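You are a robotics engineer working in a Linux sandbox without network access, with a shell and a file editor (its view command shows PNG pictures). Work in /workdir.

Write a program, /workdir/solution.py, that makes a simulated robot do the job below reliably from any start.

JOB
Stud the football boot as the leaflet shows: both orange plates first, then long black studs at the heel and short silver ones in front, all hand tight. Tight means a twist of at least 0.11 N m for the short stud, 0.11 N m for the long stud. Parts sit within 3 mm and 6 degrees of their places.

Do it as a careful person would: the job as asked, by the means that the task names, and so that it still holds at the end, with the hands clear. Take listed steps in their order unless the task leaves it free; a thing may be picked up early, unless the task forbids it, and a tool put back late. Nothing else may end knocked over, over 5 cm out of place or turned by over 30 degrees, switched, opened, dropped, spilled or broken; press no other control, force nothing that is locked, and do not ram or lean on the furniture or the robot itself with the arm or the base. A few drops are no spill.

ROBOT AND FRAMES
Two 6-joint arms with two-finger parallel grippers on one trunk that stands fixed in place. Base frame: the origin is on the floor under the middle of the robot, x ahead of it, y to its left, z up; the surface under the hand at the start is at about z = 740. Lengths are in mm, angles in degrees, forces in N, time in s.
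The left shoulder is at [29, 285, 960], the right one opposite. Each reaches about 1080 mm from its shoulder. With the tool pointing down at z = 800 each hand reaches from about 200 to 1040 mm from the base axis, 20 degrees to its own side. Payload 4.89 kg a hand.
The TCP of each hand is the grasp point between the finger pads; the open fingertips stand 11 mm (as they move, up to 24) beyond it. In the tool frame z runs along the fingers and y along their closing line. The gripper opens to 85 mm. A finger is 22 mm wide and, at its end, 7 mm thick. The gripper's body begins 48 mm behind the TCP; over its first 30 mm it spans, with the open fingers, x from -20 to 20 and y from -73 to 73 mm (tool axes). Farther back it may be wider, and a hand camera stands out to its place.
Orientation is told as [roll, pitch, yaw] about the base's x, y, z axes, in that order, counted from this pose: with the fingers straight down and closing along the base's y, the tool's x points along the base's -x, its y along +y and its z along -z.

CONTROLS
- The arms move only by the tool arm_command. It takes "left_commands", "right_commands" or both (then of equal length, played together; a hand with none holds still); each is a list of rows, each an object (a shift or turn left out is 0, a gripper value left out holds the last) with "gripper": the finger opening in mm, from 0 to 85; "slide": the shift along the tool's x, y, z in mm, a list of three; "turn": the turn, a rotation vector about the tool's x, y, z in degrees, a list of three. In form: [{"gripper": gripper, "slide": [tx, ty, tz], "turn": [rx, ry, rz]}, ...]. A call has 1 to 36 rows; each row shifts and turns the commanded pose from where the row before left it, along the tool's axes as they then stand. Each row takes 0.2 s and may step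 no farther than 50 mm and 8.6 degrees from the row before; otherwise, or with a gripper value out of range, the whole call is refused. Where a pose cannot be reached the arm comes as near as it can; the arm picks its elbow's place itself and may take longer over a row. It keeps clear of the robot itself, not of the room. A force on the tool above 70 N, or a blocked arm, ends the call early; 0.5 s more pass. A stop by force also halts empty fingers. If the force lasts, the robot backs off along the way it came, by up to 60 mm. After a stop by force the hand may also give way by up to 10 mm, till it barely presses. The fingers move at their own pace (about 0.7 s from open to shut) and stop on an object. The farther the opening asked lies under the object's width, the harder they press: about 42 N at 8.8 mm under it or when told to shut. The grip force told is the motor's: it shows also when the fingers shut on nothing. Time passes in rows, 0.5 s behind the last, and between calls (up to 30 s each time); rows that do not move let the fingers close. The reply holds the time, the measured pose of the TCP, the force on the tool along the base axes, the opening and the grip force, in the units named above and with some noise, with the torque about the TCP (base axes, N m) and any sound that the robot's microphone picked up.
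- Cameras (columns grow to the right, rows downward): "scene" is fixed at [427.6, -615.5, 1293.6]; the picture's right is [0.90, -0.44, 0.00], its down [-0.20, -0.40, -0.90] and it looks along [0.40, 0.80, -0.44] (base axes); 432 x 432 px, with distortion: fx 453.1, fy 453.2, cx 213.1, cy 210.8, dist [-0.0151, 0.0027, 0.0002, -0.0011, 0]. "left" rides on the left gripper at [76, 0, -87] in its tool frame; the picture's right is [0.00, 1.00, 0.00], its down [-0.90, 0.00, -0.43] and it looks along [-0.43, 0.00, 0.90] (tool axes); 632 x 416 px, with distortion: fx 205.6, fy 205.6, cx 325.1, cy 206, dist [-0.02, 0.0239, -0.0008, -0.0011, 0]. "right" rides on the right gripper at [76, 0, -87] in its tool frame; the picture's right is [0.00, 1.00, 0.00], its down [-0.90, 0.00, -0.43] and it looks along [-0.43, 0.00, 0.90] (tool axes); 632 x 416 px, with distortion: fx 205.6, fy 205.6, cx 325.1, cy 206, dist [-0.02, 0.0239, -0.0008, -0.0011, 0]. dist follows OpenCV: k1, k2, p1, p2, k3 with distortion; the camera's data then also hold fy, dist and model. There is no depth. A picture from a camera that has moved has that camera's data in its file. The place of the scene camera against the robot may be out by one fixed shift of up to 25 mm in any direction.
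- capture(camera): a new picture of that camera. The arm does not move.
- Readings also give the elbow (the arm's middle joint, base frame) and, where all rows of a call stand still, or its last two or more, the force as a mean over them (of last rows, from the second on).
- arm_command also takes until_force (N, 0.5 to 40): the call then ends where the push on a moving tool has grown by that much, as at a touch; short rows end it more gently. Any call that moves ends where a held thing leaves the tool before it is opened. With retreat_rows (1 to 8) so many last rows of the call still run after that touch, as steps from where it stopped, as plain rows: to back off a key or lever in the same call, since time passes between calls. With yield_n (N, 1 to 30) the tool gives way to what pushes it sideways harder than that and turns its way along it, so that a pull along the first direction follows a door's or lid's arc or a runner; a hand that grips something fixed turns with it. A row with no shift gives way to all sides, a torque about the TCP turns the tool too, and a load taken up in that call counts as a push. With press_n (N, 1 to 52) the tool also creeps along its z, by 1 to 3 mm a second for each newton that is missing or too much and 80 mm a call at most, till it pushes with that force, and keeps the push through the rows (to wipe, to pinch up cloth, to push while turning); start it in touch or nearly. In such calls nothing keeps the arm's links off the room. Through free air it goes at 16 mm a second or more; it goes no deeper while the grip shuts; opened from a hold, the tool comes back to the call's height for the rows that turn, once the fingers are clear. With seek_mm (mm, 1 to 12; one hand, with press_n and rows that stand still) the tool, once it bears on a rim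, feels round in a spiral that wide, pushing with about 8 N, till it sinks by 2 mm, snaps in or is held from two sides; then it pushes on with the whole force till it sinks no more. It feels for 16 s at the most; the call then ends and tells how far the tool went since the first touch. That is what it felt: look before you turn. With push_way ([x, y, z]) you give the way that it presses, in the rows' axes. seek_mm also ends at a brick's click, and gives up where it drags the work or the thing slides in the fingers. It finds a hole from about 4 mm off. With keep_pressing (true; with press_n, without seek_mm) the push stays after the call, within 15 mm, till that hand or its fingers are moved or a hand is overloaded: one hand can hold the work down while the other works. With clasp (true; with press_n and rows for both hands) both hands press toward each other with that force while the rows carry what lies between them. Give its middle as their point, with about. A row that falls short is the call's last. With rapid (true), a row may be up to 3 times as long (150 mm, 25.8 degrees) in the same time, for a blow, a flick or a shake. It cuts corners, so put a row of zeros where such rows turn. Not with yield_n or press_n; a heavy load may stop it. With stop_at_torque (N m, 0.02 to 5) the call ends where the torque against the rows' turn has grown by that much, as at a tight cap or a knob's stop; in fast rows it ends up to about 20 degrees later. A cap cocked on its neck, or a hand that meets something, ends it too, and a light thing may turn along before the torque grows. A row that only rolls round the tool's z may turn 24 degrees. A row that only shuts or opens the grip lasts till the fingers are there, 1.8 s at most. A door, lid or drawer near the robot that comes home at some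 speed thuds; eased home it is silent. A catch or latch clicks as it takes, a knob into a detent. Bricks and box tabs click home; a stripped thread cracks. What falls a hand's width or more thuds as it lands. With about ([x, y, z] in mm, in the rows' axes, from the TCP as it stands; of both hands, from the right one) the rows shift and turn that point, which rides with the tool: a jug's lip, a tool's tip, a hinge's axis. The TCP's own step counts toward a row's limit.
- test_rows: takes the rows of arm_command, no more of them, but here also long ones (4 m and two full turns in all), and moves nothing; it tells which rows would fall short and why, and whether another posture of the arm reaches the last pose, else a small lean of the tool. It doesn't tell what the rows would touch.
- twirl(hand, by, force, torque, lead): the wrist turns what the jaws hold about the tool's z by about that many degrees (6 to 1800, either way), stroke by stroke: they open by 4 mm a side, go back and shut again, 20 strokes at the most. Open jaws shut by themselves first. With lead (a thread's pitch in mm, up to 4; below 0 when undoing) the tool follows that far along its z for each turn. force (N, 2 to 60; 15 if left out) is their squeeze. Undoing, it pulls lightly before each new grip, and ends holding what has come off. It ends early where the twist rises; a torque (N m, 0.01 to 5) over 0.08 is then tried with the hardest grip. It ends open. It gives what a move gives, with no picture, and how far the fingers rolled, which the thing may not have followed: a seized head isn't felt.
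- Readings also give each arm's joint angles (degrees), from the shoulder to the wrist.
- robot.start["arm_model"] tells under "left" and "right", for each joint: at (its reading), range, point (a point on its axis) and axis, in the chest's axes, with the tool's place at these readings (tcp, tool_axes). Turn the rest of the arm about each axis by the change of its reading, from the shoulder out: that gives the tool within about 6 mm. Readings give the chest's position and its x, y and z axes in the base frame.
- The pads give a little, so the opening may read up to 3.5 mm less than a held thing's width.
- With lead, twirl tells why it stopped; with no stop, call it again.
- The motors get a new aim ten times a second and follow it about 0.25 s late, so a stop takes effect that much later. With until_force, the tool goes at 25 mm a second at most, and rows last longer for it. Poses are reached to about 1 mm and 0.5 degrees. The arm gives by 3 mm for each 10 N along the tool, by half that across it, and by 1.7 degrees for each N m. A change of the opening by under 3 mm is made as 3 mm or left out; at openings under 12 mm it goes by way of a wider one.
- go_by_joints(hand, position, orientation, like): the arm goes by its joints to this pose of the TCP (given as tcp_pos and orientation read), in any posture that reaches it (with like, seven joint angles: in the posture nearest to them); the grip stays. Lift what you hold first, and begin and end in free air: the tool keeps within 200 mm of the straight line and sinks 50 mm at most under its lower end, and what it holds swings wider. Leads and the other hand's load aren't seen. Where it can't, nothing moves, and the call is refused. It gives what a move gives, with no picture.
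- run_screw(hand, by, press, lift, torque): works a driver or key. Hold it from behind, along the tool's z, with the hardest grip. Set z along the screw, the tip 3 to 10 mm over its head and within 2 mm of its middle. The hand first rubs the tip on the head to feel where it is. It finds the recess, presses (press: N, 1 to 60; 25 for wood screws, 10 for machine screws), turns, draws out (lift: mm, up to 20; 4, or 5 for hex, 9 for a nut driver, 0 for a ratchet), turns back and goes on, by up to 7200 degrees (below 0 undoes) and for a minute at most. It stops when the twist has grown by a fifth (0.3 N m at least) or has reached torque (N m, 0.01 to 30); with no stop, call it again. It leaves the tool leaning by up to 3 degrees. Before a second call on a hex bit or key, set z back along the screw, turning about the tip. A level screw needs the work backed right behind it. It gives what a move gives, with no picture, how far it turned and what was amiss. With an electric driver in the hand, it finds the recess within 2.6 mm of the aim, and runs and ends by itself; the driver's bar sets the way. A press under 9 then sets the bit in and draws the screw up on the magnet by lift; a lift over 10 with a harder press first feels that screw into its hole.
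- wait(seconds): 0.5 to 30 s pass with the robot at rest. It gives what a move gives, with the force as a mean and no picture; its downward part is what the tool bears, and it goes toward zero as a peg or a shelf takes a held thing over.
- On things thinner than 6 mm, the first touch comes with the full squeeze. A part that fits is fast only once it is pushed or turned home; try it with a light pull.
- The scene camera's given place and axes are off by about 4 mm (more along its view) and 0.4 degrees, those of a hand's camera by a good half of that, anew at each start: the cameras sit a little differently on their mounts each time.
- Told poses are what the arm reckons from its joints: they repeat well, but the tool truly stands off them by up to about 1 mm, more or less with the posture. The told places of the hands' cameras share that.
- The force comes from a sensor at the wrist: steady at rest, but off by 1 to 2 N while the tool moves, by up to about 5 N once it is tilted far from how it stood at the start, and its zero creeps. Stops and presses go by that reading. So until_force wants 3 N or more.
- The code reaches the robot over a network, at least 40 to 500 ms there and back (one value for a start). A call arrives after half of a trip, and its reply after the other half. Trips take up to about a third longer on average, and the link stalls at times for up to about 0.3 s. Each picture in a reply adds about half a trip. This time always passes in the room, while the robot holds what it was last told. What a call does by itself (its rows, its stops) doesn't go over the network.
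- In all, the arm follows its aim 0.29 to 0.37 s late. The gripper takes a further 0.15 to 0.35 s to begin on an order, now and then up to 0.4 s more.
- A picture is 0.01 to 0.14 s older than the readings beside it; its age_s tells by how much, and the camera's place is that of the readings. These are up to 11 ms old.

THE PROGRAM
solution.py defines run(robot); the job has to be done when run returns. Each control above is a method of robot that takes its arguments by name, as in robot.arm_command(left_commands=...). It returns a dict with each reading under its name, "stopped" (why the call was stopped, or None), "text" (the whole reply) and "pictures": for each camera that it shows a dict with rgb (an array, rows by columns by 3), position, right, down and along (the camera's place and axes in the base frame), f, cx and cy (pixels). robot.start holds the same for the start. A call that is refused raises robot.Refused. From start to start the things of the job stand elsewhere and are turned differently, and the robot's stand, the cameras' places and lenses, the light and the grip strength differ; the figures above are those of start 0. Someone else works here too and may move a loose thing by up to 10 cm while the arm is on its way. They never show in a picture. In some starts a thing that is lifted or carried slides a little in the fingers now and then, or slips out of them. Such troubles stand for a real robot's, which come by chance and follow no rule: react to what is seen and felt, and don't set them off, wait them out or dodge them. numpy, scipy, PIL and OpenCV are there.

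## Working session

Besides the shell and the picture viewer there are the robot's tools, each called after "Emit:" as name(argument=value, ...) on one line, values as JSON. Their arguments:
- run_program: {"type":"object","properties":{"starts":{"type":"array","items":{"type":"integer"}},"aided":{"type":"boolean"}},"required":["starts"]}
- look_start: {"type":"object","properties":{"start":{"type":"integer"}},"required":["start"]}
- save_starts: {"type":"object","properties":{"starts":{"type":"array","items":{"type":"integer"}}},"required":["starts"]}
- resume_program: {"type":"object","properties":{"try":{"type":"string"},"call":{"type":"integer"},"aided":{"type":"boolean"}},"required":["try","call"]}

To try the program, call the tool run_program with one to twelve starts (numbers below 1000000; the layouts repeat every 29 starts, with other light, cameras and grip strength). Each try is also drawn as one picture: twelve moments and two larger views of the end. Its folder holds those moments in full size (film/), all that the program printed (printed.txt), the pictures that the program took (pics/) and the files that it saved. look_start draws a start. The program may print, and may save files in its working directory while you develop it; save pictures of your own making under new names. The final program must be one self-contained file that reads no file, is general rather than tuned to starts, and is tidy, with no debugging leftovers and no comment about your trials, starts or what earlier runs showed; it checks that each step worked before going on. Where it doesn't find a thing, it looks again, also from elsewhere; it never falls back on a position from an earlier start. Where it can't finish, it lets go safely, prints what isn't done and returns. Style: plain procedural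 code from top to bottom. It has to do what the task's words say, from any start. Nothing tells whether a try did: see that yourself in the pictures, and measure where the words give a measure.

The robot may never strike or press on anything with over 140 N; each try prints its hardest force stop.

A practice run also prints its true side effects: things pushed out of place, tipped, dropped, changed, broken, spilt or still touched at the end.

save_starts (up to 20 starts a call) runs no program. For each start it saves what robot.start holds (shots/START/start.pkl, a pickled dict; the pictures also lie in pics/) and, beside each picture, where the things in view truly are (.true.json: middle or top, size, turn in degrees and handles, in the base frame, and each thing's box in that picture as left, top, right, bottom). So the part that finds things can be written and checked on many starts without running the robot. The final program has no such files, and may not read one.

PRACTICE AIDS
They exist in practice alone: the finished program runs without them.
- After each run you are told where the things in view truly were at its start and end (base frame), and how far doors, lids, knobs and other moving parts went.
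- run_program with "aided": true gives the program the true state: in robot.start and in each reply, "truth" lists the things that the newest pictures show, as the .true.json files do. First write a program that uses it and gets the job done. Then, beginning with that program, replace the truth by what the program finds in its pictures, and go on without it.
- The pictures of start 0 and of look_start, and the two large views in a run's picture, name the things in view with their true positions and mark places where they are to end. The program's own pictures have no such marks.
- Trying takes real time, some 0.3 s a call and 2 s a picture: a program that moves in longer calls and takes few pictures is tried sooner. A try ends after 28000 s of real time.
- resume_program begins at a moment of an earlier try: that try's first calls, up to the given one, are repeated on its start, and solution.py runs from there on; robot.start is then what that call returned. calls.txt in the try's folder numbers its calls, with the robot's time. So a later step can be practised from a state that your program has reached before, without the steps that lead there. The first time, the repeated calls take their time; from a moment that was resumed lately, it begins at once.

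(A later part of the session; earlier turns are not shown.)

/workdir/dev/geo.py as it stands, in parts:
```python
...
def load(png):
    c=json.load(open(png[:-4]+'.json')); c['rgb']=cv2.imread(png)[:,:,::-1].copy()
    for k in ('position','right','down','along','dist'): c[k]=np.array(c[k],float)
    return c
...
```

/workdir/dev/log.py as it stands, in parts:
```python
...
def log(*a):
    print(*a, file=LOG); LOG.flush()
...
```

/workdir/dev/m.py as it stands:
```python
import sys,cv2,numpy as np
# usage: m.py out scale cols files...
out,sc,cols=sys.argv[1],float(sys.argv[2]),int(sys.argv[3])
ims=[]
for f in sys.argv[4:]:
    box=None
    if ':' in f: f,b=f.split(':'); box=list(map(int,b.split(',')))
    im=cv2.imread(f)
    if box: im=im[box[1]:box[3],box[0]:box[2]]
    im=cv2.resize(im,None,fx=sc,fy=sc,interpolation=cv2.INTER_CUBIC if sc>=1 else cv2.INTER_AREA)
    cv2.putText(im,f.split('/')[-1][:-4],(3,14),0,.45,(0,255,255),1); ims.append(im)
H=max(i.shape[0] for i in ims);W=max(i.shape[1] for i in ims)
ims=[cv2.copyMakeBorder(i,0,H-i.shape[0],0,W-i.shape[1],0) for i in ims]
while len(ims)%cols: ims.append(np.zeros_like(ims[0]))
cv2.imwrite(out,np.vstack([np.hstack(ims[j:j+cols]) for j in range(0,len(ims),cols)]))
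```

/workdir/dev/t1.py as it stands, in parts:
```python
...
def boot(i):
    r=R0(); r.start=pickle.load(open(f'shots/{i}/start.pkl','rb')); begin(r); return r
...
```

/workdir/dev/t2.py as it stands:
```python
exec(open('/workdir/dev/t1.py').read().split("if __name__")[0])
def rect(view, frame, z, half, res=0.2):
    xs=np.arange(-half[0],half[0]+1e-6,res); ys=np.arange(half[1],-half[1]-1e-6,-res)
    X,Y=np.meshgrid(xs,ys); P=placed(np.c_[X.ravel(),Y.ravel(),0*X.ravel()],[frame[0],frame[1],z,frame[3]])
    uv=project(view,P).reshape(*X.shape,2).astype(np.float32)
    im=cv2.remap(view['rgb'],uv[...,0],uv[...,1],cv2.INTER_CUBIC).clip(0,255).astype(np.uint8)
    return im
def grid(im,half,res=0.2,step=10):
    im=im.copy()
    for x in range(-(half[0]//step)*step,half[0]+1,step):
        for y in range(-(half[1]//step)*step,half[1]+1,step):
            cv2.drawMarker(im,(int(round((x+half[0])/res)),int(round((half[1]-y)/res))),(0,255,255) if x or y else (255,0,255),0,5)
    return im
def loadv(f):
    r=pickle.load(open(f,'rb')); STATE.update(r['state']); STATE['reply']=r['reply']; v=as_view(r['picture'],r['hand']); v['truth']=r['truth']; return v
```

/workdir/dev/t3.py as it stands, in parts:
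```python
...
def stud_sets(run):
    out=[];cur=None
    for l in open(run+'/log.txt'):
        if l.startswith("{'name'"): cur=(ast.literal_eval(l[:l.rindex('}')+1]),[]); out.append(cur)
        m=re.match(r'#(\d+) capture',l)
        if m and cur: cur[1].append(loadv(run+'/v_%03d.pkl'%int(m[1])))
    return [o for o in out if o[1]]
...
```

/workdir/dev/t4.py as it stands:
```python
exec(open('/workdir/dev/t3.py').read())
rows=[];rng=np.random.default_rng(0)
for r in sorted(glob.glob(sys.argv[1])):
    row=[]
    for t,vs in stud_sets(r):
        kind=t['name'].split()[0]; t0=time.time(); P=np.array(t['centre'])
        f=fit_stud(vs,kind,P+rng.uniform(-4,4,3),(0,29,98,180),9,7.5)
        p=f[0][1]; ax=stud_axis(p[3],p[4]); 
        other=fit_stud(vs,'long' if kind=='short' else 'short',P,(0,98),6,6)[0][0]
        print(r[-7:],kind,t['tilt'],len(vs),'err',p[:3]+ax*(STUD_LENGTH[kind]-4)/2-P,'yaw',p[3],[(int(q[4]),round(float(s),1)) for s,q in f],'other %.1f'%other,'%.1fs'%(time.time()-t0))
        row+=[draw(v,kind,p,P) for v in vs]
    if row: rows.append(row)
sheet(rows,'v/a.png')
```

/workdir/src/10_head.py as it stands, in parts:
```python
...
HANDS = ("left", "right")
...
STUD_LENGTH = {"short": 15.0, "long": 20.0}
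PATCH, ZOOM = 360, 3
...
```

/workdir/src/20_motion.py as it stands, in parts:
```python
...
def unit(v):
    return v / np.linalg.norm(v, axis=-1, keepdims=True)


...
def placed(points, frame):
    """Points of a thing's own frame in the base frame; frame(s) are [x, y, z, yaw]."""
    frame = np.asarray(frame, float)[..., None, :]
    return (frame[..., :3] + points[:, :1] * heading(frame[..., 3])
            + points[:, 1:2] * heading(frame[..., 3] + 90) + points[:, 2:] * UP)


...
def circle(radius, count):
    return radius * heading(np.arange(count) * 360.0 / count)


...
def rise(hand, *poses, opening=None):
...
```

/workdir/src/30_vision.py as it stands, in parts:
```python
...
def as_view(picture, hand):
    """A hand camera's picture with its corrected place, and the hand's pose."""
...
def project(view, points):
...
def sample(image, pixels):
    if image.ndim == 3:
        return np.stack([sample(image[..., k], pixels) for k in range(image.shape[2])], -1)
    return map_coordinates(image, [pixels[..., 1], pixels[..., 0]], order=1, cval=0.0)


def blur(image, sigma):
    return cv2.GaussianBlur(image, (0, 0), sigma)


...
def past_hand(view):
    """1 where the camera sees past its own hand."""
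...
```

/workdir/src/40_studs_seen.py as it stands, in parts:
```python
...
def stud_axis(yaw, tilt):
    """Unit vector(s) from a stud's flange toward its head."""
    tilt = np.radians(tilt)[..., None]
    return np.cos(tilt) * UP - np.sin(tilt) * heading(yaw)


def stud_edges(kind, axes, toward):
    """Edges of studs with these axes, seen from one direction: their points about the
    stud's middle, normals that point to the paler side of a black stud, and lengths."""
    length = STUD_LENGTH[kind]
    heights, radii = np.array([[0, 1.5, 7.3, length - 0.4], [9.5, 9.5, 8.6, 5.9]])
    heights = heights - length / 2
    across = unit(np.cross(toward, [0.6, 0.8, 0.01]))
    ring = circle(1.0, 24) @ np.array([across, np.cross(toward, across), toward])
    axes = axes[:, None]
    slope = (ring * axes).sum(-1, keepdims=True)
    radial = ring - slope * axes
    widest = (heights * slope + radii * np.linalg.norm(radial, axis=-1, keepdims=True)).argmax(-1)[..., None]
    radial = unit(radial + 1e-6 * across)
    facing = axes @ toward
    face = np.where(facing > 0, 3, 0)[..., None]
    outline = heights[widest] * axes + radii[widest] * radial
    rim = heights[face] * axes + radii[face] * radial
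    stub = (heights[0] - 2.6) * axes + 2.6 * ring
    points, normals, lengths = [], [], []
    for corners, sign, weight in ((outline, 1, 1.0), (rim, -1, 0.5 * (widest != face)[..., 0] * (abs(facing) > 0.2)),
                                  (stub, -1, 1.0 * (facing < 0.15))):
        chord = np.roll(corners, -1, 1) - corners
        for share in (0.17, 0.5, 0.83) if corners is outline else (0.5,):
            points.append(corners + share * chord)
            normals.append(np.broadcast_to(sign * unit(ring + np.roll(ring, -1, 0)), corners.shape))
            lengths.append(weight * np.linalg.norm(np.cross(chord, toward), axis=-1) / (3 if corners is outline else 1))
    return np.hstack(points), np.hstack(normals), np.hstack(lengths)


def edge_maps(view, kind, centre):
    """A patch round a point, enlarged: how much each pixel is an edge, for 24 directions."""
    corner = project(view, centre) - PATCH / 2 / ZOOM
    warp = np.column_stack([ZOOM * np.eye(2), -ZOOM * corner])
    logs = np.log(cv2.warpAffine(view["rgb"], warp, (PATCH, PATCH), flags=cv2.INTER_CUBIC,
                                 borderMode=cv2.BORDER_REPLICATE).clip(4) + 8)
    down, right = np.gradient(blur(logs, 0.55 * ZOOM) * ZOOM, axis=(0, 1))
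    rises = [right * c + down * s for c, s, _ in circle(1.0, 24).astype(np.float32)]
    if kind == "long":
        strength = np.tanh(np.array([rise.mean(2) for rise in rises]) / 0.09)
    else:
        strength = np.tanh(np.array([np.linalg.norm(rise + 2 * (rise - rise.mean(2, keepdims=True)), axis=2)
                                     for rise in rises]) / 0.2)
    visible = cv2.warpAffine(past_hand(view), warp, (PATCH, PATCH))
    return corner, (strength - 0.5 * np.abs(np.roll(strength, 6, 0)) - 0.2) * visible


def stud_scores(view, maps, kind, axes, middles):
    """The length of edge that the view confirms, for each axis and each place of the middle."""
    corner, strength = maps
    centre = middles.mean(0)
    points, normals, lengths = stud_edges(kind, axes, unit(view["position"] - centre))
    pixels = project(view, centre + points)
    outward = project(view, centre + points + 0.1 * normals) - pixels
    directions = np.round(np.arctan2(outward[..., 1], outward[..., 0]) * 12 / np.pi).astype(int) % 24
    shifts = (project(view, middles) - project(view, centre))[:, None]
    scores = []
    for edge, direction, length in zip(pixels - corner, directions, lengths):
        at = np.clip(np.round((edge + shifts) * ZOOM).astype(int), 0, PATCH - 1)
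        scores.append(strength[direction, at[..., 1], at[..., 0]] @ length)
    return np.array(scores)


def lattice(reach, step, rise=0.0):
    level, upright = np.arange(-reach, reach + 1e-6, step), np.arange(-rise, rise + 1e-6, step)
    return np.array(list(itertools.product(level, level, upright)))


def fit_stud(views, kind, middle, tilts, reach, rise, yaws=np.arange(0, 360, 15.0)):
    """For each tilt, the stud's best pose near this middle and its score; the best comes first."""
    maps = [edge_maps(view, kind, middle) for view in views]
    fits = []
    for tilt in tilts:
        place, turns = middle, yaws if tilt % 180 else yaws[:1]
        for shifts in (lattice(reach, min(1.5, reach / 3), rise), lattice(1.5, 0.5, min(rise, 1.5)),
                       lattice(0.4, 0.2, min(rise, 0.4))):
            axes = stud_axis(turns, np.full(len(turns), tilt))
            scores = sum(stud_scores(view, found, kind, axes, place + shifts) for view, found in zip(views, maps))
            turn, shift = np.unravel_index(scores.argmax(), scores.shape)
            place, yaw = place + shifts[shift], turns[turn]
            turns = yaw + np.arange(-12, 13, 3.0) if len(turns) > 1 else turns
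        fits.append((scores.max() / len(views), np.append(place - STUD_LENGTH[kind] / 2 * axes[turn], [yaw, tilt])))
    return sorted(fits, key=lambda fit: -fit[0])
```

View /workdir/v/a.png

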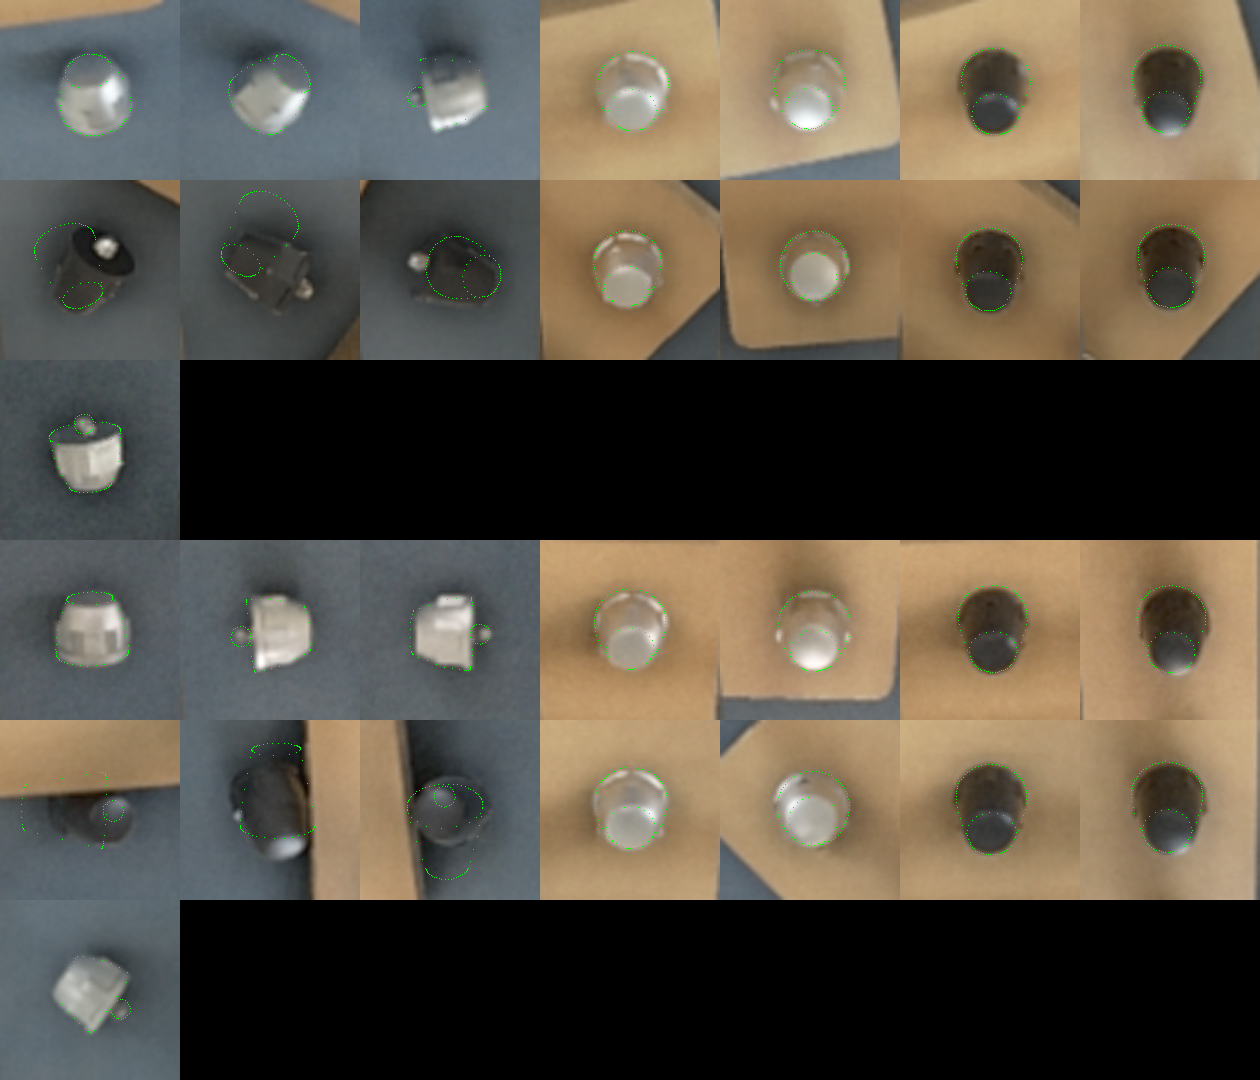

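```bash
cd /workdir; python3 - <<'EOF'
s=open('src/40_studs_seen.py').read()
a=s.index('    rises = ['); b=s.index('def stud_scores')
s=s[:a]+'''    down, right = (rise + 1.5 * (rise - rise.mean(2, keepdims=True)) for rise in (down, right))
    rises = np.array([np.linalg.norm(right * c + down * s, axis=2) for c, s, _ in circle(1.0, 24)[:12].astype(np.float32)])
    strength = np.tanh(rises / (TAU + KN * np.median(rises[0])))
    visible = cv2.warpAffine(past_hand(view), warp, (PATCH, PATCH))
    return corner, (strength - 0.5 * np.roll(strength, 6, 0) - 0.2) * visible

TAU,KN=0.1,3
PROFILE={"short":[[0, 1.5, 7.3, 14.6], [9.5, 9.5, 8.6, 5.9]],"long":[[0, 1.5, 7.3, 19.6], [9.5, 9.5, 8.6, 5.9]]}

'''+s[b:]
s=s.replace("def edge_maps(view, kind, centre)","def edge_maps(view, centre)").replace("edge_maps(view, kind, middle)","edge_maps(view, middle)")
s=s.replace("12 / np.pi).astype(int) % 24","12 / np.pi).astype(int) % 12").replace("for 24 directions","for 12 directions")
s=s.replace("np.array([[0, 1.5, 7.3, length - 0.4], [9.5, 9.5, 8.6, 5.9]])","np.array(PROFILE[kind])")
open('src/40_studs_seen.py','w').write(s)
EOF
cat > dev/t5.py <<'EOF'
exec(open('/workdir/dev/t3.py').read())
from scipy.optimize import minimize
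S=[(t,vs) for r in sorted(glob.glob('runs/013_*')) for t,vs in stud_sets(r)]
for kind in ('short','long'):
    L=STUD_LENGTH[kind]; items=[]
    for t,vs in S:
        if t['name'].split()[0]!=kind: continue
        P=np.array(t['centre'])
        if t['tilt']==0: P[2]=760+L/2; tl=0
        elif t['tilt']>90: P[2]=749.45-L/2*np.sin(np.radians(t['tilt']-90)); tl=t['tilt']
        else: continue
        sc,p=fit_stud(vs,kind,P,(tl,),4,0)[0]; ax=stud_axis(p[3:4],p[4:5]); mid=p[:3]+L/2*ax[0]
        items.append((vs,[edge_maps(v,mid) for v in vs],ax,mid))
    def f(q):
        PROFILE[kind]=[[0,q[0],q[1],q[2]],[q[3],q[3],q[4],q[5]]]
        return -np.mean([max(sum(stud_scores(v,m,kind,ax,mid+lattice(0.9,0.3))[0] for v,m in zip(vs,ms)))/len(vs) for vs,ms,ax,mid in items])
    q=np.array([1.5,7.3,L-.4,9.5,8.6,5.9]); best=f(q); print(kind,len(items),best)
    for it in range(3):
        for k in range(6):
            c=[(f(q+np.eye(6)[k]*d),d) for d in np.array([-4,-2,-1,0,1,2,4])*(0.4 if k<3 else 0.15)]
            best,d=min(c); q[k]+=d
        print(q,best)
EOF
python3 dev/t5.py;  python3 dev/t4.py 'runs/013_*'
```

```text
short 8 -35.663660055343456
[-0.1   8.9  13.8  10.1   8.75  6.5 ] -39.594349023805634
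[-0.1   9.7  13.8  10.1   8.75  6.5 ] -40.15120062372705
[-0.1   9.7  13.8  10.1   8.75  6.5 ] -40.15120062372705
long 5 -40.25722862335068
[-0.1  7.3 19.6  9.8  8.6  6.2] -41.25254704981625
[-0.5   8.9  19.2   9.8   8.75  6.5 ] -41.8476109712689
[-0.1  10.5  19.2   9.8   8.75  6.5 ] -42.14324165416968
start31 short 97 3 err [0.41 0.76 0.11] yaw 24.0 [(98, 33.0), (180, 23.6), (29, 22.4), (0, 20.7)] other 27.5 0.9s
start31 short 0 2 err [0.33 0.51 0.1 ] yaw 0.0 [(0, 33.8), (98, 27.1), (180, 26.7), (29, 26.5)] other 28.5 0.6s
start31 long 0 2 err [ 0.65  0.84 -1.45] yaw 0.0 [(0, 41.0), (180, 30.7), (98, 30.4), (29, 28.8)] other 36.7 0.7s
start32 long 100 3 err [ 0.22 -0.07 -0.2 ] yaw 153.0 [(98, 38.9), (29, 23.8), (180, 20.1), (0, 17.5)] other 28.4 1.1s
start32 short 0 2 err [ 0.06 -0.93 -0.66] yaw 0.0 [(0, 38.3), (29, 30.9), (180, 29.8), (98, 29.0)] other 35.0 0.7s
start32 long 0 2 err [ 0.61 -0.39 -1.17] yaw 0.0 [(0, 40.4), (180, 30.8), (29, 27.8), (98, 23.8)] other 35.3 0.7s
start33 short 97 1 err [1.2  0.72 2.7 ] yaw 324.0 [(98, 43.8), (29, 28.6), (180, 27.0), (0, 25.9)] other 35.3 0.4s
start36 short 97 3 err [-0.37 -0.02  1.16] yaw 12.0 [(98, 34.4), (180, 30.2), (29, 23.7), (0, 22.5)] other 25.3 1.1s
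start36 short 0 2 err [-0.18 -0.23  1.28] yaw 0.0 [(0, 31.3), (98, 25.8), (180, 25.1), (29, 24.6)] other 26.8 0.7s
start36 long 0 2 err [-0.45  0.68  0.  ] yaw 0.0 [(0, 40.8), (180, 29.4), (98, 29.4), (29, 27.0)] other 36.1 0.7s
start40 long 29 3 err [-0.3  -0.67 -0.07] yaw 294.0 [(29, 27.7), (98, 22.9), (180, 19.8), (0, 15.4)] other 19.4 1.5s
start40 short 0 2 err [ 0.17 -0.3  -1.42] yaw 0.0 [(0, 36.9), (29, 31.1), (180, 31.0), (98, 26.3)] other 33.8 0.9s
start40 long 0 2 err [-0.11 -0.38 -0.63] yaw 0.0 [(0, 41.1), (180, 28.1), (98, 26.5), (29, 26.1)] other 36.4 1.0s
start46 short 97 1 err [ 1.21 -0.14 -1.45] yaw 339.0 [(98, 40.4), (180, 31.1), (29, 30.6), (0, 28.7)] other 32.3 0.5s
```

```bash
cd /workdir; python3 - <<'EOF'
s=open('src/40_studs_seen.py').read()
a=s.index('\nTAU,KN'); b=s.index('def stud_scores')
s=s[:a]+'\n\n'+s[b:]
s=s.replace("(TAU + KN * np.median","(0.1 + 3 * np.median")
s=s.replace('''np.array(PROFILE[kind])
    heights = heights - length / 2''','''np.array([0.2, 9.5, length - 0.9]) - length / 2, np.array([9.8, 8.7, 6.5])''').replace("np.where(facing > 0, 3, 0)","np.where(facing > 0, 2, 0)")
s=s.replace('''    for corners, sign, weight in ((outline, 1, 1.0), (rim, -1, 0.5 * (widest != face)[..., 0] * (abs(facing) > 0.2)),
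                                  (stub, -1, 1.0 * (facing < 0.15))):''','''    for corners, weight in ((outline, 1.0), (rim, 0.5 * (widest != face)[..., 0] * (abs(facing) > 0.2)),
                            (stub, 1.0 * (facing < 0.15))):''').replace("sign * unit(ring","unit(ring").replace("(heights[0] - 2.6)","(heights[0] - 2.8)")
s=s.replace('''their points about the
    stud's middle, normals that point to the paler side of a black stud, and lengths."""''','''their points about the
    stud's middle, their normals and their lengths."""''')
open('src/40_studs_seen.py','w').write(s)
EOF
grep capture runs/013_start32/log.txt | head -7 | tr '\n' ' '; python3 dev/m.py v/a.png 1 2 runs/013_start3[1236]/v_015.png:0,0,632,330 runs/013_start4[06]/v_015.png:0,0,632,330 2>&1 | tail -1; ls runs/013_start32/v_*png | tr '\n' ' '
```

```text
#3 capture left #5 capture left #7 capture left #10 capture right #12 capture right #14 capture right #18 capture right TypeError: 'NoneType' object is not subscriptable
runs/013_start32/v_003.png runs/013_start32/v_005.png runs/013_start32/v_007.png runs/013_start32/v_010.png runs/013_start32/v_012.png runs/013_start32/v_014.png runs/013_start32/v_018.png runs/013_start32/v_021.png runs/013_start32/v_024.png runs/013_start32/v_027.png runs/013_start32/v_030.png runs/013_start32/v_033.png runs/013_start32/v_036.png 
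```

```bash
cd /workdir; python3 dev/m.py v/a.png 1 2 $(for s in 31 32 33 36 40 46; do echo runs/013_start$s/v_014.png:0,20,632,320; done) runs/013_start32/v_005.png:0,20,632,320 runs/013_start32/v_007.png:0,20,632,320
```

```text
(no output)
```

View /workdir/v/a.png

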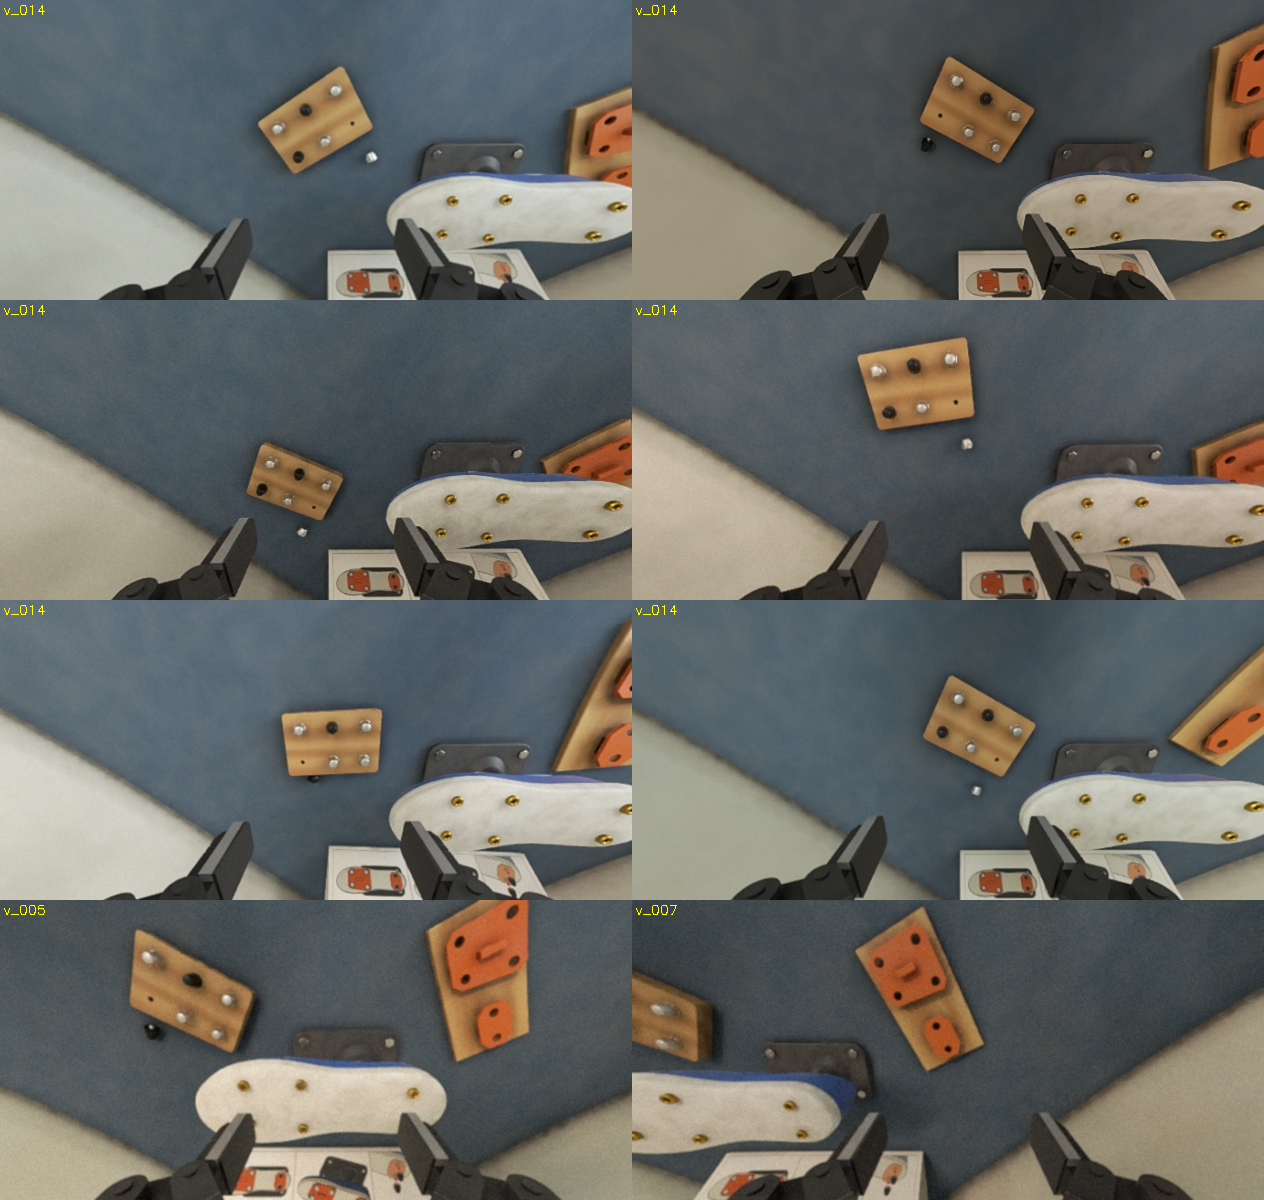

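```bash
cd /workdir; python3 - <<'EOF'
exec(open('/workdir/dev/t3.py').read())
import json
res=[]
for i in range(29):
    r=boot(i)
    for h in HANDS:
        v=as_view(r.start['pictures'][h],h); T=json.load(open(f'shots/{i}/pics/000_{h}.true.json')); T=T if isinstance(T,list) else T.get('things',T)
        vis=past_hand(v); row={}
        for t in T:
            c=t.get('centre',t.get('middle'))
            if t['name']=='forefoot plate': pts=np.array([[-20,15,0],[20,-12,0],[-20,-15,0],[0,25,0],[0,-25,0],[-38,0,0],[38,0,0.]]);z=765;k='o'
            elif t['name']=='stud holder': pts=np.array([[25,0,0],[-25,0,0],[0,0,0],[60,0,0],[-60,0,0],[25,35,0],[-25,-35,0.]]);z=760;k='w'
            else: continue
            uv=project(v,placed(pts,[c[0],c[1],z,t['yaw']]))
            if sample(vis,uv).min()>0.9:
                s=np.log(sample(blur(v['rgb'],1),uv)); row[k]=(np.median(s[:,0]-s[:,1]),np.median(s[:,1]-s[:,2]),np.exp(np.median(s[:,0])))
        t=np.log(np.median(v['rgb'][5:30,290:350].reshape(-1,3),0)); row['t']=(t[0]-t[1],t[1]-t[2],np.exp(t[1])); res.append(row)
for k in 'owt':
    a=np.array([r[k] for r in res if k in r]); print(k,len(a)); print(np.percentile(a,[0,10,50,90,100],axis=0).T)
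EOF
```

```text
o 56
[[  0.58   0.63   0.67   0.73   0.76]
 [  0.34   0.59   0.69   0.77   0.83]
 [151.55 163.76 183.32 209.88 238.44]]
w 33
[[  0.13   0.19   0.26   0.3    0.32]
 [  0.33   0.4    0.46   0.49   0.53]
 [149.27 154.18 171.18 194.05 211.34]]
t 58
[[ -0.12  -0.05   0.02   0.07   0.1 ]
 [ -0.06  -0.02   0.09   0.14   0.23]
 [ 47.    60.1  123.   185.6  219.  ]]
```

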